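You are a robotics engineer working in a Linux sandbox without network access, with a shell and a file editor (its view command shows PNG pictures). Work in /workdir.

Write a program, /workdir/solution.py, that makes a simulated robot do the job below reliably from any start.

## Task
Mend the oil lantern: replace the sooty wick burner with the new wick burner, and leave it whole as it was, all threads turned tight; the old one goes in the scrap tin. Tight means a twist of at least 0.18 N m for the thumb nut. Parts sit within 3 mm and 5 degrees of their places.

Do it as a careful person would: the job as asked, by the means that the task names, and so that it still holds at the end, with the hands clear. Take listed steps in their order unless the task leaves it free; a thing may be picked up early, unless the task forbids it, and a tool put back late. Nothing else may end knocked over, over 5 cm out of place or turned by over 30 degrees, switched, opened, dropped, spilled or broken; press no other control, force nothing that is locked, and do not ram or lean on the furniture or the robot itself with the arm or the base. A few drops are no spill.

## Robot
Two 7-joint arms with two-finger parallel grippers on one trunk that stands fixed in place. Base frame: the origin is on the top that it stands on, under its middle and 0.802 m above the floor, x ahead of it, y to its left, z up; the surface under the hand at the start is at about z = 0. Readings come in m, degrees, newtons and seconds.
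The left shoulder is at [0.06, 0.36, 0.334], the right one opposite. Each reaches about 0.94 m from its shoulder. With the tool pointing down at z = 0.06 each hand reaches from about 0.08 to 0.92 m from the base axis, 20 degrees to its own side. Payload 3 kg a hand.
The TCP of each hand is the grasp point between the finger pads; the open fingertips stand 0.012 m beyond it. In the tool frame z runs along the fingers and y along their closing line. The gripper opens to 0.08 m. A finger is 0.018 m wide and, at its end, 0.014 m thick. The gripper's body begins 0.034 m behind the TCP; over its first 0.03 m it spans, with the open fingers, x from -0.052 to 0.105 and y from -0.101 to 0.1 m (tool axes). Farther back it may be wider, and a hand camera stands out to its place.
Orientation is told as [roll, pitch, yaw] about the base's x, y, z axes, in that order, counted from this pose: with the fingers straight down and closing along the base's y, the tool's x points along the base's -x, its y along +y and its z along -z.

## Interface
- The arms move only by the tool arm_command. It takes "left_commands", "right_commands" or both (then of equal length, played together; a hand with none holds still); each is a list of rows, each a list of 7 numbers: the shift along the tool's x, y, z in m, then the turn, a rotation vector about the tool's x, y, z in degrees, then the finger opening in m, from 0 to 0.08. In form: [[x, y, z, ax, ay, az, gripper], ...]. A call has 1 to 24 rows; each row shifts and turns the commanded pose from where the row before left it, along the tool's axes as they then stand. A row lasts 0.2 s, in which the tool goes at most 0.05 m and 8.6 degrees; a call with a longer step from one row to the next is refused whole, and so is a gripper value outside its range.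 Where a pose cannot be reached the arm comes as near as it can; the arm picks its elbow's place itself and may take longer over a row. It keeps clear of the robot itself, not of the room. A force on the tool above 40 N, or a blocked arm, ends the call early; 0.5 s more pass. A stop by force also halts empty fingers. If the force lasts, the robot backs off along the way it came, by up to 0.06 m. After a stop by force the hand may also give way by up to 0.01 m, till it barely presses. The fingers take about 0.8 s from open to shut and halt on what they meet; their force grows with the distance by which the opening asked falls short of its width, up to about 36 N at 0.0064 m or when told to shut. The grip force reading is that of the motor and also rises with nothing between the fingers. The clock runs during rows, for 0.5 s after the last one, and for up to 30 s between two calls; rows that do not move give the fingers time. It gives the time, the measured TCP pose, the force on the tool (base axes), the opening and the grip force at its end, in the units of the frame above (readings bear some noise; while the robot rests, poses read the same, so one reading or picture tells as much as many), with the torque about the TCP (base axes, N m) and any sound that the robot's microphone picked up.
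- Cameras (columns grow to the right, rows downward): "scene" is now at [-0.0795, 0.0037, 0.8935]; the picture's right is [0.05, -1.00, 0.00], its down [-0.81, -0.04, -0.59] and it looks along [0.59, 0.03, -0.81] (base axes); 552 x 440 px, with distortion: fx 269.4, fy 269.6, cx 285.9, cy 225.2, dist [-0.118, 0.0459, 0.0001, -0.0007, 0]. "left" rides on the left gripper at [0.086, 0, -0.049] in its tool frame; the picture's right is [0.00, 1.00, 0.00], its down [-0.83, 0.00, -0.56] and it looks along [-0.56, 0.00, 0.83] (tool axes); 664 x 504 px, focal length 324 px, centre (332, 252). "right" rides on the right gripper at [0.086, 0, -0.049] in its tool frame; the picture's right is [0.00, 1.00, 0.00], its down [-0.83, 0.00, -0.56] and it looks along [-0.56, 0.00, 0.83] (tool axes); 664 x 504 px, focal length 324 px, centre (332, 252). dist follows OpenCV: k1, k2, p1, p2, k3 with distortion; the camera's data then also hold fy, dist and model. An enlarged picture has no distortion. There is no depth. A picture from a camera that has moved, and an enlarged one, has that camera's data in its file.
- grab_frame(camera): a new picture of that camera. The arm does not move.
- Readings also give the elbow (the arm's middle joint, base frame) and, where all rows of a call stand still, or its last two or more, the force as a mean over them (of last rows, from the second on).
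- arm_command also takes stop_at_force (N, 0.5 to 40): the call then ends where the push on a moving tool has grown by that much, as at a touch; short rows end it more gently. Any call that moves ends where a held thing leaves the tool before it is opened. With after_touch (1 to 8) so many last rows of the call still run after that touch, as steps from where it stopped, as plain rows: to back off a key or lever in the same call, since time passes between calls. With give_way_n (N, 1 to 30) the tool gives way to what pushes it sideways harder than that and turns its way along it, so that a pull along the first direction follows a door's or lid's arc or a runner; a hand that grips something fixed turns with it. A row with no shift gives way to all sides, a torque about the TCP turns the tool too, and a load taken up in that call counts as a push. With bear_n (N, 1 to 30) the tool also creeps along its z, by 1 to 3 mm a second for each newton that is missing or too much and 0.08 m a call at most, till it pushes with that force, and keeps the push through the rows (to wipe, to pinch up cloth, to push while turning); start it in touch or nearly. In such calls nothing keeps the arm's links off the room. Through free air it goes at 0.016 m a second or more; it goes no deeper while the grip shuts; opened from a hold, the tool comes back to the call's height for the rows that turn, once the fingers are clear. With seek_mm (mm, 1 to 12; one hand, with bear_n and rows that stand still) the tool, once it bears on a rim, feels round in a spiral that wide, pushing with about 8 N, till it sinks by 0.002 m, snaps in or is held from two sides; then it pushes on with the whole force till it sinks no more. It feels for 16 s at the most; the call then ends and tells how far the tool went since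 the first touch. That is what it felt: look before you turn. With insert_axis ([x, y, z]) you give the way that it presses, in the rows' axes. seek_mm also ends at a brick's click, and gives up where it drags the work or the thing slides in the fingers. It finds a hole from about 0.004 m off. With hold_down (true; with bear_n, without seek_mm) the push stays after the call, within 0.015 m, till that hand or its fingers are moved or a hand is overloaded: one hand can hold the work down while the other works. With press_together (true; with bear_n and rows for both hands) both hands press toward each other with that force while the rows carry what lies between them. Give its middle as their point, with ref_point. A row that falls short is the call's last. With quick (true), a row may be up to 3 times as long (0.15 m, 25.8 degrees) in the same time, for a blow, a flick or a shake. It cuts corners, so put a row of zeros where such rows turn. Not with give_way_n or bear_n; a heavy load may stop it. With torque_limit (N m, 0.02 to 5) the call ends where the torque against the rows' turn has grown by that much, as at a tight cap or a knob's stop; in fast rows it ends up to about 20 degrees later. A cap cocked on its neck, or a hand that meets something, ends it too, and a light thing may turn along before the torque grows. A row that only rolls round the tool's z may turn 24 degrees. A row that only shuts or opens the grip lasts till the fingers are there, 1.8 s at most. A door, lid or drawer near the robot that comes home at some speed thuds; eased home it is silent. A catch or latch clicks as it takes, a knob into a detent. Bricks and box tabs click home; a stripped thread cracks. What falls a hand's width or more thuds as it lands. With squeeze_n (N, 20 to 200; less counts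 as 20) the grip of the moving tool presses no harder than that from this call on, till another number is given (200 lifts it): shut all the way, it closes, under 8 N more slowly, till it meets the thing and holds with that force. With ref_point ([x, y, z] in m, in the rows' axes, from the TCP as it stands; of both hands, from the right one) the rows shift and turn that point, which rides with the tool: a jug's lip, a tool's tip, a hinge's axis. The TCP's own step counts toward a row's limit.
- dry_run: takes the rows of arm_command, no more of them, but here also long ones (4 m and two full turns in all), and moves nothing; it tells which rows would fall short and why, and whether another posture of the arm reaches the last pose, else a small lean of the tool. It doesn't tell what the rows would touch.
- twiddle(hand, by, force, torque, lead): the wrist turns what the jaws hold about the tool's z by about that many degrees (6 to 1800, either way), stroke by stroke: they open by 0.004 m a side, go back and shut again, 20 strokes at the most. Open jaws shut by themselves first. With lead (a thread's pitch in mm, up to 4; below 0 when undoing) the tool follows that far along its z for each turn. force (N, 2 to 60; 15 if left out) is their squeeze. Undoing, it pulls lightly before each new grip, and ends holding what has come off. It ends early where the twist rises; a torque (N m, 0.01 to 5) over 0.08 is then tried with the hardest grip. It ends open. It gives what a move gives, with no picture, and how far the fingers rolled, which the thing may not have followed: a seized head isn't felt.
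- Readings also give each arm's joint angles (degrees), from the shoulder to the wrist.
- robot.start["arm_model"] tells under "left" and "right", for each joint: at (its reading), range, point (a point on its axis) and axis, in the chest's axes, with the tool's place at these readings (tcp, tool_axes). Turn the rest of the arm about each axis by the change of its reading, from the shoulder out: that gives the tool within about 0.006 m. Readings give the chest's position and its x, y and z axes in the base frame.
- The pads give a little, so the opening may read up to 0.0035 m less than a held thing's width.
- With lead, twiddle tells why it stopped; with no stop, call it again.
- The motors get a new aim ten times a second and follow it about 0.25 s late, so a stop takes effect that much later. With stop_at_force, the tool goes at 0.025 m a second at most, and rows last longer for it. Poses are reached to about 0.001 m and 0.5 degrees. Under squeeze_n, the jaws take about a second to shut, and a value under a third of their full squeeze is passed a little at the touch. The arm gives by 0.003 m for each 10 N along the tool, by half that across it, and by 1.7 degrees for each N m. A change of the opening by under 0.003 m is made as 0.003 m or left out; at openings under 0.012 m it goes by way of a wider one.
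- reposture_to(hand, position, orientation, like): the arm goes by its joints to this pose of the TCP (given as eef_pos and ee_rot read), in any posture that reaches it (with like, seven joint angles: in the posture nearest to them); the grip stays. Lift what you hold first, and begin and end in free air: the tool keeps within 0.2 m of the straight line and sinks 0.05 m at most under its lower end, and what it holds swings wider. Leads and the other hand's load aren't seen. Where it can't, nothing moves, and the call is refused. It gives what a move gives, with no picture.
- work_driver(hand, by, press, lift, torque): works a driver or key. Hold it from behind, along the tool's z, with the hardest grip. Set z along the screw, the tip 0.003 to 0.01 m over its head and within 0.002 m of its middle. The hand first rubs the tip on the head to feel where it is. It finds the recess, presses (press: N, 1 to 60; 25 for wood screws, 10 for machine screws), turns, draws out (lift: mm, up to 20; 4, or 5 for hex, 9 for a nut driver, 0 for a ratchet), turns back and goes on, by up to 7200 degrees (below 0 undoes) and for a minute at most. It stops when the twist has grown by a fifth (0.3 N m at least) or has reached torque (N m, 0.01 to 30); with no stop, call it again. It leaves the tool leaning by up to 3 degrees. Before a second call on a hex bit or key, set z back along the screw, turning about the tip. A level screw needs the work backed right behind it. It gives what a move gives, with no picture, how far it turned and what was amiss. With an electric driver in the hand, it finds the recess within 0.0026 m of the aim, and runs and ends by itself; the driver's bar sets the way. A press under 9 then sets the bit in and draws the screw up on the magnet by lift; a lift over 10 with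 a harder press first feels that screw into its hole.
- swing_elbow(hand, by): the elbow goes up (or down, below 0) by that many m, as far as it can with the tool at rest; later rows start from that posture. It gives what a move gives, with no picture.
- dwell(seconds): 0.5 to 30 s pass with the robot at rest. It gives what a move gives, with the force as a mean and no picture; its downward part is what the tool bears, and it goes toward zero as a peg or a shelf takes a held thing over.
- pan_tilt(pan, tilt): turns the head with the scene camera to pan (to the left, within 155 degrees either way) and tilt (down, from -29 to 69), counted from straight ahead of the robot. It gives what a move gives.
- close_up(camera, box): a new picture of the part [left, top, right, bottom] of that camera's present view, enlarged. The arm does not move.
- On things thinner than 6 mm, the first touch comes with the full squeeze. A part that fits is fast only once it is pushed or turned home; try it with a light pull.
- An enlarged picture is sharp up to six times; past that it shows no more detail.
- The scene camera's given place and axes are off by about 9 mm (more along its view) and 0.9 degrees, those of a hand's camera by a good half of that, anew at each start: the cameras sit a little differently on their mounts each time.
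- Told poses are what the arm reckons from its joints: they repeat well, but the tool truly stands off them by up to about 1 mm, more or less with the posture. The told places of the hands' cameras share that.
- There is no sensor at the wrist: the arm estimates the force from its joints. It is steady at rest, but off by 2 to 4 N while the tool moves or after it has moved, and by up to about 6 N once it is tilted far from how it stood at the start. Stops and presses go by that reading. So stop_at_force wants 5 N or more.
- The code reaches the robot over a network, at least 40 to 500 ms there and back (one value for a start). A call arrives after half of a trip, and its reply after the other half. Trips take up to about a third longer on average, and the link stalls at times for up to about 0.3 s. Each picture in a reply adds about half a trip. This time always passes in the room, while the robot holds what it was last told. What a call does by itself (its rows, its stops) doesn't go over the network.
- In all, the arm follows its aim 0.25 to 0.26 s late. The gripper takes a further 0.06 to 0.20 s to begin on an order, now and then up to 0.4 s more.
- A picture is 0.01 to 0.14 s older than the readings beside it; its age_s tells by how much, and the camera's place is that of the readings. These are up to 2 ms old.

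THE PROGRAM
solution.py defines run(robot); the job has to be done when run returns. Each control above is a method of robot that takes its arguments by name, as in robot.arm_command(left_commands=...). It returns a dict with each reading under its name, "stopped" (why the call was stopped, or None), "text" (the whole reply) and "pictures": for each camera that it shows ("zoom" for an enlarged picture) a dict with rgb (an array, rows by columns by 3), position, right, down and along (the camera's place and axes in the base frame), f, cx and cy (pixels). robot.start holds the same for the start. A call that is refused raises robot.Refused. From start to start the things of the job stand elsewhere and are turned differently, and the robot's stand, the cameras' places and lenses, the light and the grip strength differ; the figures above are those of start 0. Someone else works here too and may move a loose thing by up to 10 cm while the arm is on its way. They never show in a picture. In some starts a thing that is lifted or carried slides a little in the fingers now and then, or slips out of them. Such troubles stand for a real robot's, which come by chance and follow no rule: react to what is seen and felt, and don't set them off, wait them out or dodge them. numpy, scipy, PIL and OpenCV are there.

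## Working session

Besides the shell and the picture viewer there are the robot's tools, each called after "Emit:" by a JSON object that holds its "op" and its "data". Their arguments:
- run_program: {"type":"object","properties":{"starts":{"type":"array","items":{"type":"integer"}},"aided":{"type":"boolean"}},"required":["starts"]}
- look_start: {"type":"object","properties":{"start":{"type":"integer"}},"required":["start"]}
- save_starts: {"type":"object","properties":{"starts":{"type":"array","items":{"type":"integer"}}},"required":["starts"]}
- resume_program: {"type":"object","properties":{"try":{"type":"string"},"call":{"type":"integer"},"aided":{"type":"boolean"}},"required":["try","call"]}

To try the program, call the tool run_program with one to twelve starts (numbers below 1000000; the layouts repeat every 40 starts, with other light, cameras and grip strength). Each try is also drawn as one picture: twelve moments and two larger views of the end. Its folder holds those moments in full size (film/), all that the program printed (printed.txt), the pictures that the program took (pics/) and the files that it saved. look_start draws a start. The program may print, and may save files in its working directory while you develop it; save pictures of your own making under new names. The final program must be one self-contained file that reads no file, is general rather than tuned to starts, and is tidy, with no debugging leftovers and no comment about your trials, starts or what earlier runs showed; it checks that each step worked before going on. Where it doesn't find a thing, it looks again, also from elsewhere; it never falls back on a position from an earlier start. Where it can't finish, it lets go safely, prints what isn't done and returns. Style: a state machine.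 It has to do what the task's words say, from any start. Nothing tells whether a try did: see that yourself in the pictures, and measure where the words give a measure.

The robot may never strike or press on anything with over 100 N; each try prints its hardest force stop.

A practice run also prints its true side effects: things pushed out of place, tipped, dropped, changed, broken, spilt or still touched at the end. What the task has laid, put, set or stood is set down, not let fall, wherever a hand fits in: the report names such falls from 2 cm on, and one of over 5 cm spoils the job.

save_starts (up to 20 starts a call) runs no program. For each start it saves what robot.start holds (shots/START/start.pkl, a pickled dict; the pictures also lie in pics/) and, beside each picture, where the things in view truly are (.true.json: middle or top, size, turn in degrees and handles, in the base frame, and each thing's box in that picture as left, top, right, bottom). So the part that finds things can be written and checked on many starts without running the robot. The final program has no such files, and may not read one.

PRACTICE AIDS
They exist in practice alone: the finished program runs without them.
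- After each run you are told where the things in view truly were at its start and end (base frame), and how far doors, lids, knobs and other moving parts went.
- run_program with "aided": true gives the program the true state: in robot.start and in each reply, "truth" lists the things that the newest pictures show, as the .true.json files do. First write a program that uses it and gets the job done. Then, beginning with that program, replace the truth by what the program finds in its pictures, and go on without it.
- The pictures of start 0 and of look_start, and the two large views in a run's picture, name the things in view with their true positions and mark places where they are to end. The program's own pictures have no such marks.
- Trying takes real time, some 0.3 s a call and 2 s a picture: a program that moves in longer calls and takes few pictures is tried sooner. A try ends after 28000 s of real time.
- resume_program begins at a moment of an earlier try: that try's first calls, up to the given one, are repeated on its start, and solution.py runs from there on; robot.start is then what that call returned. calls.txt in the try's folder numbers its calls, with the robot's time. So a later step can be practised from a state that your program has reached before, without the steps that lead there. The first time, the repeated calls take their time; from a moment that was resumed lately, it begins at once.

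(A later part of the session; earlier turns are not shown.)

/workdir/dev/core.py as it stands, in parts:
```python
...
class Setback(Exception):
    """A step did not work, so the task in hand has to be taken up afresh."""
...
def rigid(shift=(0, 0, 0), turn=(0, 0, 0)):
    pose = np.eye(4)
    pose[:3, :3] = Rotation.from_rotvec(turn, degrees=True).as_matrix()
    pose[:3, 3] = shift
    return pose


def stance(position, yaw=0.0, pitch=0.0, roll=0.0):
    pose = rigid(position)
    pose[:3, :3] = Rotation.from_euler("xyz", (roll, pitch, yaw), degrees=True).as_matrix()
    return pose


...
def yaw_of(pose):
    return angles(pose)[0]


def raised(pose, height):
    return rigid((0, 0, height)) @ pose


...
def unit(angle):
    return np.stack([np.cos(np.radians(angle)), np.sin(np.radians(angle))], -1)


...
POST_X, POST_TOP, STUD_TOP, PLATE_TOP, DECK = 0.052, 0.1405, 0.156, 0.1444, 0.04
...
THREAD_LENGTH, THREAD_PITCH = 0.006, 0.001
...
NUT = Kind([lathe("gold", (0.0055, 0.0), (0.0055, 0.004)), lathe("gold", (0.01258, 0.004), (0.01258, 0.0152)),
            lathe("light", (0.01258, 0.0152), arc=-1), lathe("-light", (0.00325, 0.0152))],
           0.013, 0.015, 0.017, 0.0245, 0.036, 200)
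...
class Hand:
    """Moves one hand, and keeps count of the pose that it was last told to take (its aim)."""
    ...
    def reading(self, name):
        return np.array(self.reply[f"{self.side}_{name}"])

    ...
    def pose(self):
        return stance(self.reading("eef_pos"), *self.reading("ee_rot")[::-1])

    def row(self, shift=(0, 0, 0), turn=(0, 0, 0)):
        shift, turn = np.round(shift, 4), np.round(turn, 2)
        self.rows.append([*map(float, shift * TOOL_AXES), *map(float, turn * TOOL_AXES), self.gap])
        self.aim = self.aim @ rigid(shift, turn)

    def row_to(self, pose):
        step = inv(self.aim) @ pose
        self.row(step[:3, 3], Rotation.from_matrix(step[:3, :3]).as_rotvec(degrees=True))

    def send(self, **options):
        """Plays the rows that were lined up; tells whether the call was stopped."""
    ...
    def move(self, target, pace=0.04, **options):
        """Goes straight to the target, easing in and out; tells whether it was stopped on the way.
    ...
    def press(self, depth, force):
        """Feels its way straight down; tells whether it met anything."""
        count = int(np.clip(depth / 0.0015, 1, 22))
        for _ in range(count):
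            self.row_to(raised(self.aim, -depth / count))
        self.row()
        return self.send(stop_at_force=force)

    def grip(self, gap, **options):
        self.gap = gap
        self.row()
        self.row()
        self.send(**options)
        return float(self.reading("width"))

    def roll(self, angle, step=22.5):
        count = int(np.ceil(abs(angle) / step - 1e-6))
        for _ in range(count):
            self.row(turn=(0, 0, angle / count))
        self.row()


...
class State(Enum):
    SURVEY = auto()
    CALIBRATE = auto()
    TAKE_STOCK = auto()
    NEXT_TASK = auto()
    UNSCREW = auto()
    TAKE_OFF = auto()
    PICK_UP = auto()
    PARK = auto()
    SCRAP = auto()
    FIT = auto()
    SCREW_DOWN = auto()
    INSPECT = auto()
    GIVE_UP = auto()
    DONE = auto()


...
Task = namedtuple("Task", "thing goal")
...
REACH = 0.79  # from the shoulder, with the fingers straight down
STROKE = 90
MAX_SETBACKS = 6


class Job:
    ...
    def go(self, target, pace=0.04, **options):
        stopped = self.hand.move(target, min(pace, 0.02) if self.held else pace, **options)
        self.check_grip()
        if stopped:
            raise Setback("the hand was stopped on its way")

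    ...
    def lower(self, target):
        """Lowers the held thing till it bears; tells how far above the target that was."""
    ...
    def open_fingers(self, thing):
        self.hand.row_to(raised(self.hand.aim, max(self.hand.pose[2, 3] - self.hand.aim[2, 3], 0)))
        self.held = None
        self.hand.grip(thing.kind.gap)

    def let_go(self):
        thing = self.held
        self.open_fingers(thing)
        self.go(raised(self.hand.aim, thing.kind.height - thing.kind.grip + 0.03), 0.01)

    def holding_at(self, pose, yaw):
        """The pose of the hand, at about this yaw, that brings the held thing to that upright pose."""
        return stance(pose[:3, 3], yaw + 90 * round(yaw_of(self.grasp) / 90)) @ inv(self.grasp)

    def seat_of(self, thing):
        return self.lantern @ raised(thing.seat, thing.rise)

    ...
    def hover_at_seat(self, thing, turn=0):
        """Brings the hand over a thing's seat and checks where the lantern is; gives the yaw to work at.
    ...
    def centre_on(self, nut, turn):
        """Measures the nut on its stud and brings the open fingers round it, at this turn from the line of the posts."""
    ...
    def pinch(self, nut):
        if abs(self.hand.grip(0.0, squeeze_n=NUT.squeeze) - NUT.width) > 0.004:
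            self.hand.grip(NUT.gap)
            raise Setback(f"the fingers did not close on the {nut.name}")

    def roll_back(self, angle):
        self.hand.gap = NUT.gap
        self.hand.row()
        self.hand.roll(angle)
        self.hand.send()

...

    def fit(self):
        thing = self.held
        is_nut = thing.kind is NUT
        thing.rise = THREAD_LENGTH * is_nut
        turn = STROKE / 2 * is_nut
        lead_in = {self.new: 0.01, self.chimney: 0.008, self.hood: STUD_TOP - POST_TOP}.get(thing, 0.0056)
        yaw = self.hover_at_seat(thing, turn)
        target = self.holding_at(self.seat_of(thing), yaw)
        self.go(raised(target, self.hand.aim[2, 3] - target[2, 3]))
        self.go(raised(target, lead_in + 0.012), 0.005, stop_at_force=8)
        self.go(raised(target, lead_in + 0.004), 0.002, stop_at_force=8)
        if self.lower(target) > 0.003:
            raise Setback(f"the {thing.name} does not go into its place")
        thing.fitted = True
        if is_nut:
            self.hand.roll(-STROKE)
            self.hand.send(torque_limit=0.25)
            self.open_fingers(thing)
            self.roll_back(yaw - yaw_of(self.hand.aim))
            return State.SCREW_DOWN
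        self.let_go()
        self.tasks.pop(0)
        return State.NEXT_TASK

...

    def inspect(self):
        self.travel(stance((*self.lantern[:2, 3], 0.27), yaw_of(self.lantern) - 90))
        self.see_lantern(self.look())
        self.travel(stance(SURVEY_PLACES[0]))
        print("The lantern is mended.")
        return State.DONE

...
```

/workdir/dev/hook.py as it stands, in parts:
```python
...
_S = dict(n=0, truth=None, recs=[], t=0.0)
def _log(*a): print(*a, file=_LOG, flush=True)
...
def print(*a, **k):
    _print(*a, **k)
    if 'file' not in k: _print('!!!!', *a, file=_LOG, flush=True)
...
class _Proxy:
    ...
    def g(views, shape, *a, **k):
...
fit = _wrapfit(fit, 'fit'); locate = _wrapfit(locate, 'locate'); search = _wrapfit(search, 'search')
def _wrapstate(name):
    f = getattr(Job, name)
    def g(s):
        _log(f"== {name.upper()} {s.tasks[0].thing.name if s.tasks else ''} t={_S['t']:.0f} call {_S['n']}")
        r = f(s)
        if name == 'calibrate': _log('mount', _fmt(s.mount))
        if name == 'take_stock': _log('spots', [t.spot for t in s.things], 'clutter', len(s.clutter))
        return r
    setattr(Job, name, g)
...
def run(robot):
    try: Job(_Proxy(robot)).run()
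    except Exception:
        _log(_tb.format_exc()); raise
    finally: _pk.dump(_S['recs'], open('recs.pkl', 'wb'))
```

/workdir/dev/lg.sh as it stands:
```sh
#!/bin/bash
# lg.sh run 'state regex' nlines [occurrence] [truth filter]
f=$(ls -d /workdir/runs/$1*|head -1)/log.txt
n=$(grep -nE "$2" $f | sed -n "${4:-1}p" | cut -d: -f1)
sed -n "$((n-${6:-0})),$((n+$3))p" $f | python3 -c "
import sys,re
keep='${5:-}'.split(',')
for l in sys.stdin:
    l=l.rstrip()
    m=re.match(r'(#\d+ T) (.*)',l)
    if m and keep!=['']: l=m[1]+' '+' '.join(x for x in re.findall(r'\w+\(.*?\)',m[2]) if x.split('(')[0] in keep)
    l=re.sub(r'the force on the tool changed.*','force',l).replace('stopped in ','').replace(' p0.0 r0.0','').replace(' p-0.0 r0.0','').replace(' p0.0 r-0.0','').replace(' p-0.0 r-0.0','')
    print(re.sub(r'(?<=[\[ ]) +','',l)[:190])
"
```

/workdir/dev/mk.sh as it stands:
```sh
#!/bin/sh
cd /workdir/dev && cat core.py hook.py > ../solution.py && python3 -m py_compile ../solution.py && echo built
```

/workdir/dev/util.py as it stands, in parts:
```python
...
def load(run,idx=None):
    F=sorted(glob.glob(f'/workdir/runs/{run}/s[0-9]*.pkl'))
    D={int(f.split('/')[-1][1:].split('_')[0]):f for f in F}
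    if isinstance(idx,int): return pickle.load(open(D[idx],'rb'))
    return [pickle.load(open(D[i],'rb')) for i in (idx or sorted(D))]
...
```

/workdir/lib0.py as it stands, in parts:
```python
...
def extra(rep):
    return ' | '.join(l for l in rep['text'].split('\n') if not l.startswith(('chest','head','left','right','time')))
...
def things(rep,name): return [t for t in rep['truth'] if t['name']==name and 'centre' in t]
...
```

View /workdir/runs/024_start4/film.png

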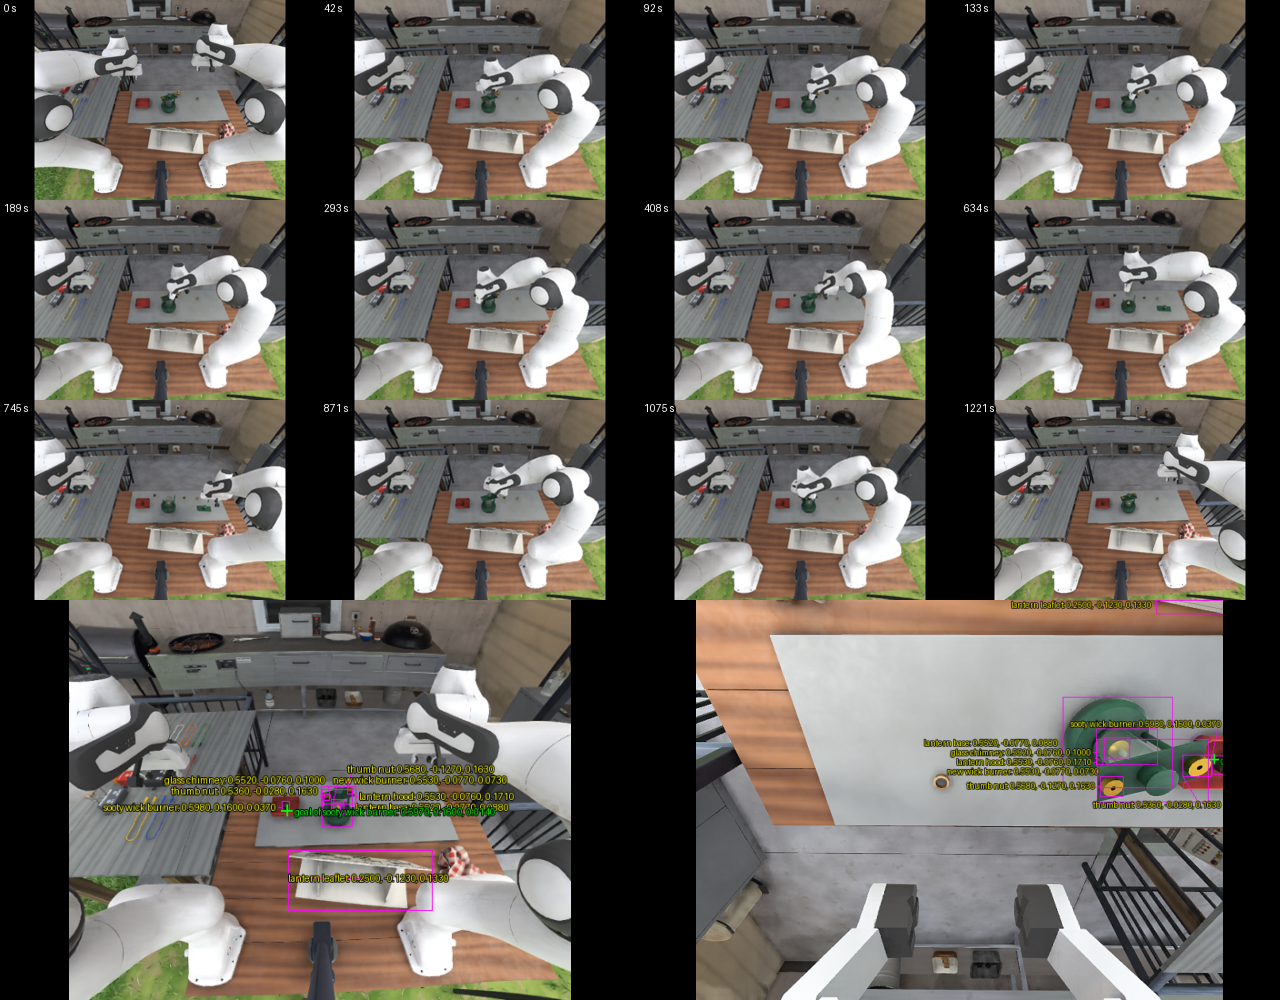

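```bash
cd /workdir; dev/lg.sh 024_start4 "== PICK_UP first" 62 1 n | grep -vE "see_lantern|NEXT" | cut -c1-150; echo ....; dev/lg.sh 024_start4 "dwell" 4 1 n,L 12;  dev/lg.sh 024_start4 "dwell" 4 2 n,L 6
```

```text
== PICK_UP first thumb nut t=782 call 388
#389 784s r 2r (553.9,-77.2,226.5) y19.7 e[0.4 0.1 0.3] [-0.1 0. 0.1] F[0. -0.6 0. ] Tz0.09 w51.8/52
#390 785s r 2r (553.9,-77.2,226.4) y19.7 e[0.3 0.1 0.2] [-0.1 0. 0.1] F[0. -0.7 0. ] Tz0.1 w51.8/52
#391 786s r 2r (554.0,-77.2,226.5) y19.6 p-0.0 r0.1 e[0.2 0.1 0.1] [-0. 0. 0.] F[0. -0.8 0. ] Tz0.1 w35.9/36
#392 788s r 8r (637.6,47.5,226.5) y2.8 e[-0.4 0.1 -0.2] [0.2 0.1 -0.1] F[0. -1.5 0. ] Tz0.1 w35.9/36
#393 T n(697,50,10 y-131) n(658,-240,10 y33)
 [119] find.search [393] (696.4,50.8,10.0) y0.0 q0.77 0.0s
#394 790s r 6r (696.4,50.8,226.5) y2.8 e[0. 0.2 0.3] [0.2 0.1 -0.1] F[-1.9 -0.4 0.2] Tz0.01 w35.9/36
#395 793s r 9r (696.3,50.7,60.0) y2.8 e[0.4 0.3 -0. ] [-0.2 0. 0.2] F[1.3 -0.8 0.8] Tz0.18 w35.9/36
#396 T n(670,-4,10 y-132) n(658,-240,10 y33)
 [120] pick_up.fit [396] (696.4,50.8,10.0) y0.0 q0.00 0.1s
!!!! PICK_UP: the first thumb nut is not where it was
== PICK_UP first thumb nut t=793 call 396
#397 796s r 9r (696.5,50.9,226.5) y2.7 p-0.0 r0.1 e[0.1 -0.6 0.1] [-0.1 0. 0.1] F[0.8 -1.8 0. ] Tz0.06 w35.9/36
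#398 796s r 2r (696.5,50.9,226.5) y2.7 p-0.0 r0.1 e[-0. 0.6 0. ] [-0.1 0. 0.1] F[0.7 -2. 0.6] Tz0.08 w35.9/36
#399 798s r 2r (696.5,51.2,226.5) y2.7 p-0.0 r0.2 e[0.1 0.3 0.1] [-0.1 0. 0. ] F[0.7 -2. 0.3] Tz0.09 w35.9/36
#400 800s r 6r (636.4,47.8,226.5) y2.8 e[-0.3 -0.6 -0.2] [-0.2 0. 0.2] F[0.3 -1.2 1.1] Tz-0.01 w35.9/36
#401 T n(670,-4,10 y-132) n(658,-240,10 y33)
 [121] find.search [401] (669.7,-3.5,10.0) y0.0 q0.66 0.1s
#402 802s r 6r (669.6,-3.5,226.5) y-9.7 e[0.4 0.2 -0.1] [0.1 -0. -0.3] F[-1. 1.3 0.1] Tz0.11 w35.9/36
#403 804s r 9r (669.7,-3.4,60.0) y-9.7 e[0.5 0.4 -0.4] [0.1 -0.3 0.1] F[-0.9 0. 0.8] Tz0.01 w35.9/36
#404 T n(670,-4,10 y-132) n(658,-240,10 y33)
 [122] pick_up.fit [404] (669.3,-4.1,10.0) y0.0 q0.66 0.0s
#405 807s r 11r (669.4,-4.0,27.0) y-9.7 e[-0.1 0. 0.2] [0.1 -0.3 0.2] F[-0.2 -1.1 1.3] Tz0.06 w35.9/36 stop8
#406 808s r 2r (669.3,-4.0,27.1) y-9.6 p-0.1 r0.1 e[0.2 0. 0.2] [0. 0.3 -0. ] F[0. -1.1 1.7] Tz0.06 w24.6/0 sque200
#407 812s r 14r (669.4,-4.0,47.1) y-9.6 p-0.1 r0.1 e[-0.1 -0.4 0.1] [0. 0.3 -0. ] F[-0.3 -0.6 -0.4] Tz0.19 w24.6/0 stop12
#408 817s r 23r (669.3,-4.2,231.8) y-9.6 p0.0 r0.1 e[0.4 0.2 0.3] [0. 0.2 -0. ] F[-0.5 -1.4 -0.9] Tz0.05 w24.6/0
== FIT first thumb nut t=817 call 408
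#409 821s r 15r (606.8,-59.0,231.9) y72.3 p0.1 r0.1 e[-0. 0.5 0. ] [-0.2 0.2 -0.2] F[0. 0.6 0.1] Tz0.08 w24.6/0
#410 824s r 15r (544.3,-113.8,231.8) y154.3 e[0. 0.2 -0.1] [-0.2 0.1 -0.2] F[0.5 -0.1 1. ] Tz0.11 w24.6/0
#411 T n(544,-114,214 y32) n(658,-240,10 y33)
 [123] see_held.locate [411] (543.8,-113.2,213.3) y154.1 p-0.1 r-0.3 q0.84 0.1s
 [124] see_held.locate [411] (544.0,-113.3,213.4) y154.1 p0.1 r-0.3 q0.83 0.2s
 grasp (0.6,-0.4,-18.3) y0.0 p-0.2 r-0.1
#412 827s r 6r (571.6,-126.6,231.7) y154.3 p0.2 r0.1 e[-0.1 -0.3 -0. ] [0.1 -0. -0. ] F[0. 0. 0.5] Tz0.27 w24.6/0
#413 830s r 12r (571.5,-126.7,196.3) y154.3 p0.2 r0.1 e[-0.3 0.5 0.4] [0.1 -0. -0. ] F[-0.2 -0.7 2. ] Tz0.03 w24.6/0 stop8
#414 832s r 9r (571.5,-126.7,188.3) y154.3 p0.2 r0.1 e[0.5 0.3 0.1] [0.1 -0. 0. ] F[-0.1 -1.1 2.1] Tz0.03 w24.6/0 stop8
#415 834s r 8r (571.8,-126.6,176.5) y154.3 p0.2 r0.1 e[0.2 -0.2 5.7] [0.1 -0. 0. ] F[-0.3 -0.6 2.5] Tz0.3 w24.6/0 stop5 row 5 : force
#416 835s r 4r (571.8,-126.6,176.8) y154.3 p0.2 r0.1 e[0. -0.2 4.9] [0.1 -0. 0. ] F[-0.9 -0.9 1.9] Tz0.19 w24.6/0 stop5 row 3 : force
!!!! FIT: the first thumb nut does not go into its place
== FIT first thumb nut t=835 call 416
#417 838s r 7r (571.8,-126.6,232.8) y154.3 p0.2 r0.1 e[-0.1 0.1 0.9] [0.1 -0. 0. ] F[-0.7 0.5 0.5] Tz0.22 w24.6/0
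#418 839s r 6r (544.6,-113.4,232.8) y154.3 e[-0.4 -0.3 -0.1] [0.1 0.2 0.1] F[0.2 -0.5 2.8] Tz0.03 w24.6/0
#419 T n(544,-114,215 y32) n(658,-240,10 y33)
 [126] see_held.locate [419] (544.0,-113.1,214.1) y154.4 q0.79 0.1s
 [127] see_held.locate [419] (543.8,-113.1,214.1) y154.4 p-0.2 r-0.0 q0.79 0.1s
 grasp (0.6,-0.2,-18.4) y0.0 p-0.2 r-0.1
#420 842s r 6r (571.8,-126.4,232.7) y154.3 p0.2 r0.1 e[0.2 -0.1 -0.3] [0.1 -0. 0. ] F[-0.6 -0.5 0.7] Tz-0.16 w24.6/0
#421 845s r 12r (571.8,-126.5,196.4) y154.3 p0.2 r0.1 e[0.1 0.7 0.2] [0.1 -0. 0. ] F[-0.3 -0.6 1. ] Tz0.16 w24.6/0 stop8
#422 847s r 9r (571.8,-126.5,188.4) y154.3 p0.2 r0.1 e[0.3 -0. -0.2] [-0.3 -0. 0. ] F[-0.1 -0.7 1.7] Tz0.06 w24.6/0 stop8
#423 849s r 8r (572.0,-126.5,177.1) y154.2 p0.2 r0.1 e[-0.4 -0.1 4.8] [-0.2 -0. 0.1] F[-1.1 -0.5 0.3] Tz0.0 w24.6/0 stop5 row 5 : force
#424 850s r 4r (572.0,-126.5,176.8) y154.2 p0.2 r0.1 e[-0.5 -0.6 2.2] [-0.3 -0. 0. ] F[-0.2 -0.7 1.8] Tz-0.02 w24.6/0 stop5 row 4 : force
#425 853s r 5r (572.0,-126.5,179.0) y64.2 p0.1 r-0.2 e[-0.9 -0.8 -0.4] [-0.2 0.1 0.2] F[-3.6 -0.7 1.6] Tz0.14 w24.6/0 torq0.25
#426 854s r 3r (572.0,-126.5,179.0) y64.2 p0.1 r-0.2 e[-0.1 -1.1 0.1] [-0.2 0.2 0.2] F[-0.3 -0.3 1. ] Tz0.17 w36.5/36
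#427 856s r 7r (572.0,-126.5,179.0) y154.3 p0.2 r0.1 e[-0.3 -0.1 0.1] [-0.3 0.1 0.2] F[-0.9 -0.7 0.3] Tz0.17 w36.5/36
== SCREW_DOWN first thumb nut t=856 call 427
#428 T n(571,-127,161 y-58) n(658,-240,10 y33)
 [130] centre_on.fit [428] (571.1,-126.7,160.2) y109.5 q0.90 0.0s
....
#510 987s r 2r (571.7,-128.2,172.0) y154.3 p0.1 r0.0 e[0. -0.6 -0.4] [0. 0.1 0.1] F[0.5 -1.9 0.3] Tz0.05 w23.8/0 sque200
#511 993s r 19r (571.7,-128.2,172.0) y64.3 p0.0 r-0.1 e[0. -0.6 -0.6] [0. 0.3 0.1] F[-0.6 -2.4 1.2] Tz-0.01 w23.8/0 torq0.25
#512 995s r 7r (571.7,-128.2,172.0) y154.3 p0.1 r0.0 e[0.1 0.1 0.1] [0.4 -0. 0.1] F[-0.5 1.2 0.1] Tz0.05 w35.6/36
#513 997s r 2r (571.7,-128.2,172.0) y154.3 p0.1 r0.0 e[0.1 -0.7 -0. ] [0.2 -0. 0.1] F[-0.2 -1.4 0.2] Tz0.14 w24.6/0 sque200
#514 1001s r 19r (571.7,-128.2,172.0) y64.3 p0.0 r-0.1 e[-0.2 -0.8 -0.2] [-0.1 0.1 0.1] F[0.1 -3.3 0.1] Tz0.01 w24.6/0 torq0.25
#515 1004s r 7r (571.7,-128.2,172.0) y154.3 p0.1 r0.0 e[-0.4 -0.5 0.4] [0.2 -0.2 0.2] F[-1.6 -0.2 0.3] Tz-0.03 w35.6/36
#516 T L(555,-80,10 y109) n(572,-130,156 y119) n(658,-240,10 y33)
 [151] see_lantern.fit [516] (555.2,-80.2,10.0) y109.1 q0.74 0.1s
 [152] centre_on.fit [516] (571.5,-129.1,154.7) y109.1 q0.82 0.0s
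#517 1005s r 2r (571.5,-129.1,171.7) y154.1 e[0. 0.5 0.9] [0.2 -0.1 0.2] F[-1.8 -0.3 0.6] Tz-0.03 w35.6/36
#518 1006s r 2r (571.5,-128.8,172.2) y154.2 p-0.0 r0.1 e[0.1 -0.5 -1. ] [0.1 -0.1 0.1] F[-1.8 -2.6 0.9] Tz-0.12 w23.8/0 sque200
#519 1007s r 19r (571.5,-128.8,172.2) y64.2 p0.1 r0.0 e[0.1 -0.6 -1. ] [84.4 -0.2 0.2] F[-1.6 -0.2 0.5] Tz0.07 w23.8/0 torq0.25 row 3 : the torque grew by the amount asked; the commanded pos
#520 dwell {'seconds': 1} F[-1.21, -0.09, 0.54] T[-0.05, -0.25, 0.07]
#521 1011s r 5r (571.6,-129.4,171.2) y140.6 p-0.1 r0.2 e[0. 0. 0.] [-0.2 -0. -0. ] F[-0.2 -0.2 1.5] Tz-0.02 w23.8/0
#522 1012s r 2r (571.6,-129.4,171.2) y140.6 p-0.1 r0.2 e[0. 0. 0.] [-0.2 -0. -0. ] F[-0.2 0. 1.6] Tz0.01 w35.6/36
#523 1014s r 9r (571.7,-129.4,211.2) y140.6 p-0.1 r0.2 e[0.2 -0.3 0.4] [-0.2 -0. -0. ] F[-1. -1.6 0.4] Tz-0.05 w35.6/36
== NEXT_TASK second thumb nut t=1014 call 523
#629 1192s r 2r (535.7,-27.9,172.1) y152.8 e[0.4 0.2 0.2] [0.5 -0.1 0.1] F[-0.3 -1.1 1.1] Tz0.02 w35.6/36
#630 1193s r 2r (535.9,-27.8,172.2) y153.1 e[0.1 -0.2 -0.1] [-0.2 -0.1 0.1] F[-1.4 -2.1 1.2] Tz0.08 w24.6/0 sque200
#631 1198s r 19r (535.9,-27.8,172.2) y63.1 e[-0.1 -0.1 -0.3] [0.1 -0.1 0.1] F[-0.1 0.5 0.6] Tz-0.02 w24.6/0 torq0.25
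#632 1200s r 6r (535.9,-27.8,172.2) y153.1 e[0.4 0.4 -0.5] [0. -0.3 0.3] F[-1.2 -1.2 -0.3] Tz-0.03 w35.6/36
#633 1201s r 2r (535.9,-27.8,172.2) y153.1 e[0.2 0.3 -0.6] [-0.2 -0.3 0.3] F[-2.1 -1.7 -0.4] Tz-0.02 w23.8/0 sque200
#634 1206s r 19r (535.9,-27.8,172.2) y63.1 e[0. 0.2 -0.7] [35.2 -0.1 0.2] F[-1.8 -0.8 1.4] Tz0.01 w23.8/0 torq0.25 row 12 : the torque grew by the amount asked; the commanded pose is now the
#635 dwell {'seconds': 1} F[-1.17, -0.54, 1.45] T[0.14, -0.15, -0.01]
#636 1209s r 5r (535.9,-27.6,171.5) y90.3 p-0.1 r0.2 e[0. 0. 0.] [0.2 -0. -0. ] F[-0.7 -1.1 0.9] Tz-0.09 w23.8/0
#637 1211s r 2r (535.9,-27.6,171.5) y90.3 p-0.1 r0.2 e[0. 0. -0.1] [0.2 -0. -0. ] F[-0.9 -1. 1. ] Tz-0.05 w35.6/36
#638 1213s r 9r (535.9,-27.6,211.5) y90.3 p-0.1 r0.2 e[0.5 -0.2 0.6] [0.2 -0. -0. ] F[-1.4 -0.6 1.3] Tz0.0 w35.6/36
== NEXT_TASK t=1213 call 638
```

```bash
cd /workdir/dev; cat > ex.sh <<'E'
#!/bin/sh
cd /workdir/dev && cat core.py hook.py $1 > ../solution.py && python3 -m py_compile ../solution.py && echo built
E
chmod +x ex.sh; cat > x1.py <<'E'

def run(robot):
    r=_Proxy(robot); h=Hand(r,'right'); h.gap=0.0
    base=h.pose.copy(); base[2,3]=0.155
    for d in ((0,0),(1.5,0),(0,1.5),(-1.5,-1),(1,-2),(-3,0),(0,0)):
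        h.move(rigid((d[0]/1000,d[1]/1000,0))@base,0.003)
        h.press(0.016,5)
        if h.pose[2,3]>0.146:
            for _ in range(2): h.row()
            h.send(bear_n=6,seek_mm=4)
            _log('   ',[l for l in h.reply['text'].split('\n') if not l.startswith(('chest', 'head', 'left', 'right', 'time'))])
            h.aim=h.pose
        r.grab_frame(camera='right')
        h.move(raised(h.aim,0.155-h.aim[2,3]),0.003)
E
./ex.sh x1.py
```

```text
built
```

Emit:
{"op": "resume_program", "data": {"try": "024_start4", "call": 331, "aided": true}}

```text
start 4: the program ran to its end; ended at 765 s after 34 calls; force stops 0; side effects: lantern glass is still touched; picture: runs/025_start4/film.png
truly, at the start (base frame, m): lantern base middle [0.553, -0.078, 0.088], turned 109.0 degrees; new wick burner middle [0.712, -0.188, 0.033], turned 153.0 degrees; glass chimney middle [0.553, -0.078, 0.1], turned 109.0 degrees; lantern hood middle [0.553, -0.078, 0.17], turned 109.0 degrees; thumb nut middle [0.57, -0.128, 0.163], turned 109.0 degrees; thumb nut middle [0.536, -0.029, 0.163], turned 109.0 degrees; sooty wick burner middle [0.553, -0.078, 0.073], turned 109.0 degrees; scrap tin top [0.597, 0.16, 0.014], turned 90.0 degrees; scrap tin middle [0.597, 0.16, 0.025], turned 90.0 degrees; grey work board middle [0.583, -0.17, 0.01], turned 90.0 degrees
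truly, at the end (base frame, m): lantern base middle [0.553, -0.078, 0.088], turned 109.0 degrees; new wick burner middle [0.553, -0.078, 0.073], turned -148.0 degrees; glass chimney middle [0.553, -0.08, 0.12], turned 102.0 degrees; lantern hood middle [0.529, -0.41, 0.029], turned 83.0 degrees; thumb nut middle [0.697, 0.05, 0.018], turned -131.0 degrees; thumb nut middle [0.658, -0.24, 0.018], turned 33.0 degrees; sooty wick burner middle [0.598, 0.16, 0.037], turned 35.0 degrees; scrap tin top [0.597, 0.16, 0.014], turned 90.0 degrees; grey work board middle [0.583, -0.17, 0.01], turned 90.0 degrees; scrap tin middle [0.597, 0.16, 0.025], turned 90.0 degrees; lantern leaflet middle [0.25, -0.123, 0.133], turned 82.0 degrees
```

```bash
cd /workdir; sed -E 's/new\([^)]*\)//; s/ (hd|n|old|tin)\([^)]*\)//g; s/the force on the tool changed.*/force/' runs/025_start4/log.txt | cut -c1-330
```

```text
#1 650s r 6r (554.7,-73.4,155.0) y74.5 p-0.5 r-0.1 e[-0.6  0.2  0. ] [ 0.   0.5 -0.1] F[ 0.  -1.1 -0.1] Tz0.09 w55.4/0  
#2 652s r 11r (554.4,-73.3,139.0) y74.5 p-0.2 r-0.2 e[-0.  -0.4  2.2] [ 0.   0.2 -0. ] F[ 0.1 -1.2  1.7] Tz0.07 w55.4/0 stop5 stopped in row 11 : force
#3 T L(554,-77,10 y109)  ch(554,-77,50 y109)
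#4 655s r 9r (554.4,-73.2,155.0) y74.5 p-0.2 r-0.2 e[ 0.2 -0.5 -0.1] [ 0.   0.2 -0. ] F[-0.2 -2.1  0.2] Tz0.07 w55.4/0  
#5 657s r 5r (556.2,-73.4,155.0) y74.5 p-0.5 r-0.1 e[ 0.  -0.2 -0.4] [-0. -0.  0.] F[-0.9 -1.7  1.1] Tz-0.02 w55.4/0  
#6 659s r 11r (556.3,-73.4,138.8) y74.5 p-0.5 r-0.1 e[ 0.4  0.4 11.4] [-0.  -0.  -0.1] F[-1.5 -1.4  2.3] Tz-0.11 w55.4/0 stop5 stopped in row 6 : force
#7 666s r 2r (556.3,-73.4,150.2) y74.5 p-0.5 r-0.1 e[-2.9 -1.  -9.5] [ 0.1 -0.2  0. ] F[-0.9 -0.6  3. ] Tz0.04 w55.4/0 bear6 seek4 the right tool went since the first touch: [-0.0029, -0.0013, -0.0091] | stopped in row 2 : it sank and bears 
    ['the right tool went since the first touch: [-0.0029, -0.0013, -0.0091]', 'stopped in row 2 (right hand): it sank and bears again, or is held from two sides; the commanded pose is now the measured one']
#8 T L(554,-77,10 y109)  ch(553,-77,50 y108)
#9 669s r 9r (553.4,-74.4,155.0) y74.6 p-0.7 r-0.1 e[-0.1 -0.1 -0.3] [0. 0. 0.] F[0.5 0.2 0.5] Tz0.05 w55.4/0  
#10 670s r 5r (554.7,-71.9,155.0) y74.5 p-0.5 r-0.1 e[-0.1 -0.   0.4] [ 0.1 -0.2 -0. ] F[-0.1  0.3  1. ] Tz0.03 w55.4/0  
#11 672s r 11r (554.7,-71.7,139.2) y74.5 p-0.6 r-0.1 e[ 0.2 -0.1 10.7] [ 0.1 -0.1 -0. ] F[-0.2  0.4  2.5] Tz0.15 w55.4/0 stop5 stopped in row 6 : force
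#12 683s r 2r (554.7,-71.7,149.9) y74.5 p-0.6 r-0.1 e[-1.3 -1.5 -9.3] [ 0.3  0.3 -0.7] F[-1.4 -1.1  2.2] Tz0.01 w55.1/0 bear6 seek4 the right tool went since the first touch: [-0.0018, -0.0016, -0.0093] | stopped in row 2 : it sank and bears 
    ['the right tool went since the first touch: [-0.0018, -0.0016, -0.0093]', 'stopped in row 2 (right hand): it sank and bears again, or is held from two sides; the commanded pose is now the measured one']
#13 T L(553,-77,10 y109)  ch(553,-77,50 y108 t1)
#14 686s r 9r (553.4,-73.2,155.0) y74.8 p-0.3 r-0.8 e[-0.   0.3 -0.2] [0. 0. 0.] F[-0.6 -0.5  0. ] Tz0.05 w55.1/0  
#15 687s r 2r (553.2,-74.4,155.0) y74.5 p-0.5 r-0.1 e[ 0.4 -0.2  0.1] [-0.   0.1  0.1] F[-0.1  0.2  0.4] Tz0.11 w55.1/0  
#16 688s r 11r (553.5,-74.4,139.0) y74.5 p-0.5 r-0.0 e[0.1 0.  9.8] [-0.   0.1  0. ] F[-0.2  0.5  2.5] Tz0.11 w55.1/0 stop5 stopped in row 6 : force
#17 706s r 2r (553.5,-74.4,148.8) y74.5 p-0.5 r-0.0 e[ 0.   6.3 -8.4] [ 0.6 -0.3 -1.3] F[-0.1  0.6  1.8] Tz0.04 w54.8/0 bear6 seek4 the right tool went since the first touch: [-0.0005, 0.0057, -0.0083] | stopped in row 2 : it sank and bears a
    ['the right tool went since the first touch: [-0.0005, 0.0057, -0.0083]', 'stopped in row 2 (right hand): it sank and bears again, or is held from two sides; the commanded pose is now the measured one']
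#18 T L(553,-77,10 y109)  ch(553,-73,50 y106 t4)
#19 709s r 9r (553.5,-68.1,155.0) y75.1 p-0.8 r-1.3 e[-0.1  0.2 -0.4] [ 0.   0.1 -0. ] F[ 0.6  0.5 -1.6] Tz0.04 w54.8/0  
#20 711s r 7r (555.7,-75.4,155.0) y74.5 p-0.5 r-0.1 e[0.1 0.4 0.1] [ 0.2 -0.   0.1] F[-1.1  1.1 -0.2] Tz0.13 w54.8/0  
#21 713s r 11r (555.8,-75.1,139.0) y74.6 p-0.5 r-0.1 e[ 0.  -0.3  8.6] [ 0.1 -0.  -0. ] F[-0.3  0.4  2.3] Tz0.16 w54.8/0 stop5 stopped in row 7 : force
#22 730s r 2r (555.8,-75.1,147.6) y74.6 p-0.5 r-0.1 e[-3.3  2.9 -2. ] [-0.6  0.3 -0.5] F[ 1.1 -1.2  5.8] Tz-0.07 w54.8/0 bear6 seek4 the right tool went since the first touch: [-0.0033, 0.0032, -0.0021]
    ['the right tool went since the first touch: [-0.0033, 0.0032, -0.0021]']
#23 T L(553,-78,10 y109)  ch(552,-78,56 y104 t5)
#24 732s r 8r (552.5,-72.2,155.0) y74.0 p-0.2 r-0.6 e[-1.2 -0.3 -2.5] [0.  0.  0.1] F[ 0.3 -0.9 -1.1] Tz-0.04 w54.8/0  
#25 734s r 5r (552.5,-72.2,155.0) y74.0 p-0.2 r-0.6 e[ 0.4  0.5 -0.6] [-0.  -0.   0.1] F[-0.3 -0.2 -1.3] Tz-0.07 w54.8/0  
#26 736s r 5r (551.7,-73.4,155.0) y74.5 p-0.5 r-0.1 e[ 0.2  0.2 -0.1] [ 0.1 -0.2 -0.3] F[ 0.   0.  -0.7] Tz0.12 w54.8/0  
#27 738s r 11r (551.9,-73.2,138.9) y74.6 p-0.6 r-0.3 e[0.  0.1 7.8] [ 0.  -0.1 -0. ] F[-0.2 -0.2  2.1] Tz0.1 w54.8/0 stop5 stopped in row 7 : force
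#28 755s r 2r (551.9,-73.2,146.7) y74.6 p-0.6 r-0.3 e[ 5.4  7.9 -7.1] [3.4 0.3 1.3] F[ 0.4 -1.9  2.2] Tz-0.06 w54.3/0 bear6 seek4 the right tool went since the first touch: [0.0054, 0.0075, -0.0067] | stopped in row 2 : it sank and bears ag
    ['the right tool went since the first touch: [0.0054, 0.0075, -0.0067]', 'stopped in row 2 (right hand): it sank and bears again, or is held from two sides; the commanded pose is now the measured one']
#29 T L(553,-78,10 y109)  ch(555,-72,50 y106 t8)
#30 758s r 10r (557.3,-65.3,155.0) y78.0 p-0.3 r1.0 e[-0.5 -0.3  0.5] [ 0.1 -0.  -0.1] F[ 0.5 -0.7 -0.6] Tz0.01 w54.3/0  
#31 760s r 7r (554.7,-73.4,155.0) y74.5 p-0.5 r-0.1 e[-0.1  0.5 -0.5] [0.3 0.  0.2] F[0.  0.8 0. ] Tz0.06 w54.3/0  
#32 762s r 11r (554.7,-73.0,138.8) y74.6 p-0.5 r0.0 e[1.  0.1 4.5] [-0.2 -0.1 -0.2] F[-0.6 -0.2  3. ] Tz0.06 w54.3/0 stop5 stopped in row 10 : force
#33 T L(553,-78,10 y109)  ch(554,-80,54 y102 t8)
#34 765s r 8r (554.7,-73.0,155.0) y74.6 p-0.5 r0.0 e[ 0.4 -0.3  0.1] [-0.2  0.  -0.2] F[ 0.1 -0.3  0.7] Tz-0.01 w54.3/0  
```

```bash
cd /workdir/dev; cat > x2.py <<'E'

def run(robot):
    r=_Proxy(robot); h=Hand(r,'right'); h.gap=0.0
    base=stance((0.5718,-0.1266,0.185),154.3); hits=[]
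    h.move(base,0.002)
    for i in range(-3,4):
        for j in range(-3,4):
            if i*i+j*j>10: continue
            d=np.array((i,j*(-1)**i,0))*0.0006
            h.row_to(raised(h.aim,0.185-h.aim[2,3])); h.row(); h.row_to(rigid(d)@base); h.row(); h.send()
            p0=h.pose[:3,3].copy()
            h.press(0.008,5); z1=h.pose[2,3]
            h.press(h.aim[2,3]-0.177,5)
            _log('PECK',np.round((p0-base[:3,3])[:2]*1000,1),np.round((h.pose-base)[:2,3]*1000,1),round(z1*1000,1),round(h.pose[2,3]*1000,1))
            if h.pose[2,3]<0.180: hits.append(h.pose[:2,3].copy())
        r.grab_frame(camera='right')
    c=np.mean(hits[-6:],0)
    for k in range(12):
        h.move(raised(h.aim,0.185-h.aim[2,3]),0.003); h.move(stance((*c+0.0003*unit(k*137)*(k>0),0.185),154.3))
        h.press(0.008,5); h.press(h.aim[2,3]-0.177,5)
        if h.pose[2,3]<0.180: break
    def yawL():
        return [t['yaw'] for t in r.grab_frame(camera='right')['truth'] if t['name']=='lantern base'][0]
    y0=yawL(); z=0.178
    for k in range(32):
        if k: h.grip(0.0)
        if k<20: h.roll(-90); h.send(torque_limit=0.3)
        else:
            for _ in range(6):
                h.roll(-15,7.5); h.send()
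                if h.reading('wrist_torque')[2]>0.28 and y0-yawL()>4:
                    r.dwell(seconds=1); h.grip(0.036); r.dwell(seconds=1); yawL(); return
        h.gap=0.036; h.row(); h.roll(154.3-yaw_of(h.aim)); h.send()
        z=max(z-0.00025,0.172); h.row_to(stance((*c,z),154.3))
        if k>=19 and y0-yawL()>8: return
E
./ex.sh x2.py
```

```text
built
```

Emit:
{"op": "resume_program", "data": {"try": "024_start4", "call": 416, "aided": true}}

```text
start 4: the program ran to its end; ended at 1176 s after 228 calls; force stops 1, the hardest at 40 N; side effects: none; picture: runs/026_start4/film.png
truly, at the start (base frame, m): lantern base middle [0.553, -0.078, 0.088], turned 109.0 degrees; new wick burner middle [0.712, -0.188, 0.033], turned 153.0 degrees; glass chimney middle [0.553, -0.078, 0.1], turned 109.0 degrees; lantern hood middle [0.553, -0.078, 0.17], turned 109.0 degrees; thumb nut middle [0.57, -0.128, 0.163], turned 109.0 degrees; thumb nut middle [0.536, -0.029, 0.163], turned 109.0 degrees; sooty wick burner middle [0.553, -0.078, 0.073], turned 109.0 degrees; scrap tin top [0.597, 0.16, 0.014], turned 90.0 degrees; scrap tin middle [0.597, 0.16, 0.025], turned 90.0 degrees; grey work board middle [0.583, -0.17, 0.01], turned 90.0 degrees
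truly, at the end (base frame, m): lantern base middle [0.55, -0.113, 0.088], turned 86.0 degrees; new wick burner middle [0.549, -0.112, 0.073], turned -179.0 degrees; glass chimney middle [0.55, -0.112, 0.1], turned 82.0 degrees; lantern hood middle [0.549, -0.112, 0.171], turned 86.0 degrees; thumb nut middle [0.378, -0.048, 0.008], turned 39.0 degrees; thumb nut middle [0.658, -0.239, 0.018], turned 33.0 degrees; sooty wick burner middle [0.598, 0.16, 0.037], turned 35.0 degrees; scrap tin top [0.597, 0.16, 0.014], turned 90.0 degrees; grey work board middle [0.583, -0.17, 0.01], turned 90.0 degrees; lantern leaflet middle [0.25, -0.123, 0.133], turned 82.0 degrees; scrap tin middle [0.597, 0.16, 0.025], turned 90.0 degrees
```

```bash
cd /workdir; f=runs/026_start4/log.txt; grep -E "PECK| T " $f | sed -E 's/ (new|ch|hd|old|tin)\([^)]*\)//g; s/ n\(658[^)]*\)//' | head -50 | cut -c1-100; grep -nE "thud|left the tool|40 N|hardest" $f | cut -c1-250 | head
```

```text
PECK [-2.   0.4] [-0.8 -0.3] 178.8 178.8
PECK [-1.1 -0.5] [-0.4 -0.8] 182.1 182.1
PECK [-0.6 -0.5] [-0.9 -1.9] 178.7 178.7
#11 T L(554,-79,10 y109) n(570,-128,161 y32)
PECK [-0.6 -2.1] [-0.4 -2.9] 182.7 182.4
PECK [-0.6 -1.8] [ 0.  -1.7] 182.9 182.9
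PECK [ 0.1 -1.8] [ 0.2 -0.9] 183.0 183.0
PECK [ 0.2 -0.8] [-0.4 -1. ] 182.6 182.6
PECK [-0.5  0. ] [-0.4 -0.2] 182.8 182.8
#27 T L(554,-81,10 y109) n(571,-127,165 y32 t1)
PECK [0.7 0.8] [0.6 0.7] 182.9 182.9
PECK [ 0.3 -0.4] [ 0.8 -0.5] 182.9 182.9
PECK [ 0.6 -0.4] [ 0.8 -0.5] 183.0 183.0
PECK [ 0.6 -1.6] [ 0.7 -1.7] 182.9 182.9
PECK [ 0.9 -1.6] [ 0.5 -1.9] 182.9 182.9
PECK [ 0.3 -2.7] [ 0.4 -2.7] 182.9 182.9
PECK [ 0.6 -2.8] [ 0.9 -2.9] 183.0 183.0
#49 T L(554,-81,10 y109) n(572,-129,165 y32 t1)
PECK [ 0.8 -2.7] [ 0.8 -3. ] 182.8 182.8
PECK [ 1.  -3.2] [ 1.3 -2.3] 183.0 183.0
PECK [ 1.1 -2.5] [ 1.3 -1.6] 183.0 183.0
PECK [ 1.3 -1.6] [ 1.5 -1.5] 182.9 182.9
PECK [ 1.5 -0.6] [ 1.5 -0.8] 182.8 182.8
PECK [ 1.4 -0.8] [ 0.9 -0.1] 182.9 182.9
PECK [0.8 0. ] [1.3 0.4] 182.9 182.9
#71 T L(554,-81,10 y109) n(573,-126,165 y32)
PECK [1.2 0.3] [1.3 0.2] 182.9 182.9
PECK [1.5 0.3] [1.7 0.3] 182.9 182.9
PECK [ 1.6 -0.9] [ 1.6 -0.8] 183.1 183.1
PECK [ 1.7 -1.1] [ 1.7 -1.1] 182.9 182.9
PECK [ 1.6 -2.3] [ 1.9 -2.4] 182.7 182.7
PECK [ 1.7 -2.4] [ 1.7 -2.4] 182.9 182.9
PECK [ 1.8 -3.5] [ 2.  -3.4] 183.1 183.1
#93 T L(554,-81,10 y109) n(573,-130,165 y32)
PECK [ 1.7 -2.6] [ 1.8 -2.6] 182.8 182.8
PECK [ 2.  -1.5] [ 1.9 -2. ] 182.8 182.8
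PECK [ 1.9 -1.7] [ 2.2 -1.6] 182.7 182.7
PECK [ 2.3 -0.7] [ 2.4 -0.8] 182.8 182.8
PECK [ 2.5 -0.7] [2.5 0. ] 182.8 182.8
#109 T L(554,-81,10 y109) n(574,-127,165 y32)
PECK [ 2.7 -0.1] [ 2.7 -1.2] 182.8 182.8
PECK [ 2.7 -1.2] [ 2.8 -1.1] 182.9 182.9
PECK [ 2.9 -2.2] [ 2.9 -2.3] 182.6 182.6
#119 T L(554,-81,10 y109) n(574,-129,165 y33 t1)
#168 T L(554,-81,10 y109) n(571,-128,165 y33)
#228 T L(550,-113,10 y86) n(378,-48,0 y39 t180)
218:#181 1076s r 5r (570.9,-127.7,177.0) y64.3 p0.0 r-0.0 e[-0.4 -0.3  0.9] [43.5  0.2  0. ] F[-0.5 -0.7  2.2] Tz0.09 w0.0/0 torq0.3 stopped in row 3 : the held thing left the tool; the commanded pose is now the measured one
221:#184 1081s r 5r (571.0,-127.7,176.8) y64.3 p-0.0 r0.0 e[2.3 0.6 1.9] [21.7 -0.5 -0.2] F[ 0.2 -0.4  0.6] Tz0.1 w0.0/0 torq0.3 stopped in row 5 : the force on the tool passed its limit at 40 N (the readings are from after the stop); the 
```

```bash
cd /workdir/dev; python3 - <<'E'
s=open('core.py').read()
def rep(a,b,n=1):
    global s
    assert s.count(a)==n,(s.count(a),a)
    s=s.replace(a,b)
def between(a,b,new):
    global s
    i=s.index(a);j=s.index(b,i)
    s=s[:i]+new+s[j:]
rep("    SCREW_DOWN = auto()\n","    SCREW_DOWN = auto()\n    TIGHTEN = auto()\n")
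rep("STROKE = 90\n","STROKE = 90\nPECKS = [(*0.00045 * np.sqrt(k) * unit(137.5 * k), 0) for k in range(14)]\n")
between('    def fit(self):','    def inspect','''    def feel_in(self, target, lead_in):
        """Tries the held thing on its seat at one spot after another; tells whether it went in."""
        for offset in PECKS:
            above = rigid(offset) @ raised(target, lead_in + 0.003)
            self.go(raised(self.hand.aim, max(above[2, 3] - self.hand.aim[2, 3], 0)), 0.002)
            self.go(raised(above, 0.002), 0.002, stop_at_force=8)
            short = self.lower(target)
            if short < 0.003:
                return True
            if short > lead_in + 0.003:
                break
        return False

    def fit(self):
        thing = self.held
        is_nut = thing.kind is NUT
        thing.rise = THREAD_LENGTH * is_nut
        turn = STROKE / 2 * is_nut
        lead_in = {self.new: 0.01, self.chimney: 0.009, self.hood: STUD_TOP - POST_TOP}.get(thing, 0.0056)
        yaw = self.hover_at_seat(thing, turn)
        target = self.holding_at(self.seat_of(thing), yaw)
        self.go(raised(target, self.hand.aim[2, 3] - target[2, 3]))
        self.go(raised(target, lead_in + 0.012), 0.005, stop_at_force=8)
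        if not self.feel_in(target, lead_in):
            raise Setback(f"the {thing.name} does not go into its place")
        thing.fitted = True
        if is_nut:
            self.hand.roll(-STROKE)
            self.hand.send(torque_limit=0.35)
            self.open_fingers(thing)
            self.roll_back(yaw - yaw_of(self.hand.aim))
            return State.SCREW_DOWN
        self.let_go()
        self.tasks.pop(0)
        return State.NEXT_TASK

    def screw_down(self):
        nut = self.tasks[0].thing
        if norm(self.hand.aim[:3, 3] - self.seat_of(nut)[:3, 3]) > 0.025:
            self.hand.grip(NUT.gap)
            self.hover_at_seat(nut, STROKE / 2)
        for _ in range(20):
            self.centre_on(nut, STROKE / 2)
            if nut.rise < 0.0012:
                return State.TIGHTEN
            start = yaw_of(self.hand.aim)
            for _ in range(2):
                self.pinch(nut)
                self.hand.roll(-STROKE)
                self.hand.send(torque_limit=0.35)
                self.roll_back(start - yaw_of(self.hand.aim))
        raise Setback(f"the {nut.name} does not run down")

    def twist(self, angle):
        self.hand.roll(-angle, 5)
        self.hand.send()
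        return self.hand.reading("wrist_torque")[2]

    def tighten(self):
        """Turns the nut on by small steps, till the wrist feels its twist and the lantern starts to follow."""
        nut = self.tasks[0].thing
        for _ in range(14):
            start, before = yaw_of(self.hand.aim), yaw_of(self.lantern)
            idle, twists = self.twist(6), []
            self.pinch(nut)
            while len(twists) < 7 and np.sum(np.array(twists[-2:]) > 0.22) < 2:
                twists.append(self.twist(12) - idle)
            self.roll_back(start - yaw_of(self.hand.aim))
            self.centre_on(nut, STROKE / 2)
            if twists[-1] > 0.22 and before - yaw_of(self.lantern) > 1.5:
                self.go(raised(self.hand.aim, 0.04), 0.01)
                nut.rise = 0.0
                self.tasks.pop(0)
                return State.NEXT_TASK
        raise Setback(f"the {nut.name} does not tighten")

''')
open('core.py','w').write(s)

h=open('hook.py').read()
h=h.replace('''        r = f(s)
        if name == 'calibrate\'''','''        if name == 'survey' and _RESUME: return _restore(s)
        _snap(s, name)
        r = f(s)
        if name == 'calibrate\'''')
h=h.replace("def _wrapstate(name):",'''_RESUME = None; _SNAPS = {}
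def _snap(s, name):
    import copy
    d = {k: v for k, v in vars(s).items() if isinstance(v, (np.ndarray, float, int)) or k == 'offsets'}
    _SNAPS[_S['n']] = copy.deepcopy(dict(state=name, job=d, things=[{k: v for k, v in vars(t).items() if k != 'kind'} for t in s.things],
        tasks=[(s.things.index(t), g.name) for t, g in s.tasks], held=s.things.index(s.held) if s.held else None, aim=s.hand.aim, gap=s.hand.gap))
def _restore(s):
    global _RESUME
    d, _RESUME = _RESUME, None
    vars(s).update(d['job'])
    for t, v in zip(s.things, d['things']): vars(t).update(v)
    s.tasks = [Task(s.things[i], State[g]) for i, g in d['tasks']]
    s.held = None if d['held'] is None else s.things[d['held']]
    s.hand.aim, s.hand.gap = d['aim'], d['gap']
    return _first(s, State[d['state'].upper()])
def _first(s, state): return state
def _wrapstate(name):''')
h=h.replace("finally: _pk.dump(_S['recs'], open('recs.pkl', 'wb'))","finally: _pk.dump(_S['recs'], open('recs.pkl', 'wb')); _pk.dump(_SNAPS, open('snaps.pkl', 'wb'))")
open('hook.py','w').write(h)
open('res.py','w').write('''# res.py run call [extra.py]: build a solution.py that goes on from the snapshot at that call
import sys,glob,pickle,base64,py_compile
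run=sorted(glob.glob(f'/workdir/runs/{sys.argv[1]}*'))[0]
d=pickle.load(open(run+'/snaps.pkl','rb'))[int(sys.argv[2])]
t=open('/workdir/dev/core.py').read()+open('/workdir/dev/hook.py').read()
t+=f"\\nimport base64\\n_RESUME=_pk.loads(base64.b64decode({base64.b64encode(pickle.dumps(d))!r}))\\n"
if len(sys.argv)>3: t+=open(sys.argv[3]).read()
open('/workdir/solution.py','w').write(t);py_compile.compile('/workdir/solution.py',doraise=True);print('built',d['state'])
''')
E
./mk.sh
```

```text
built
```

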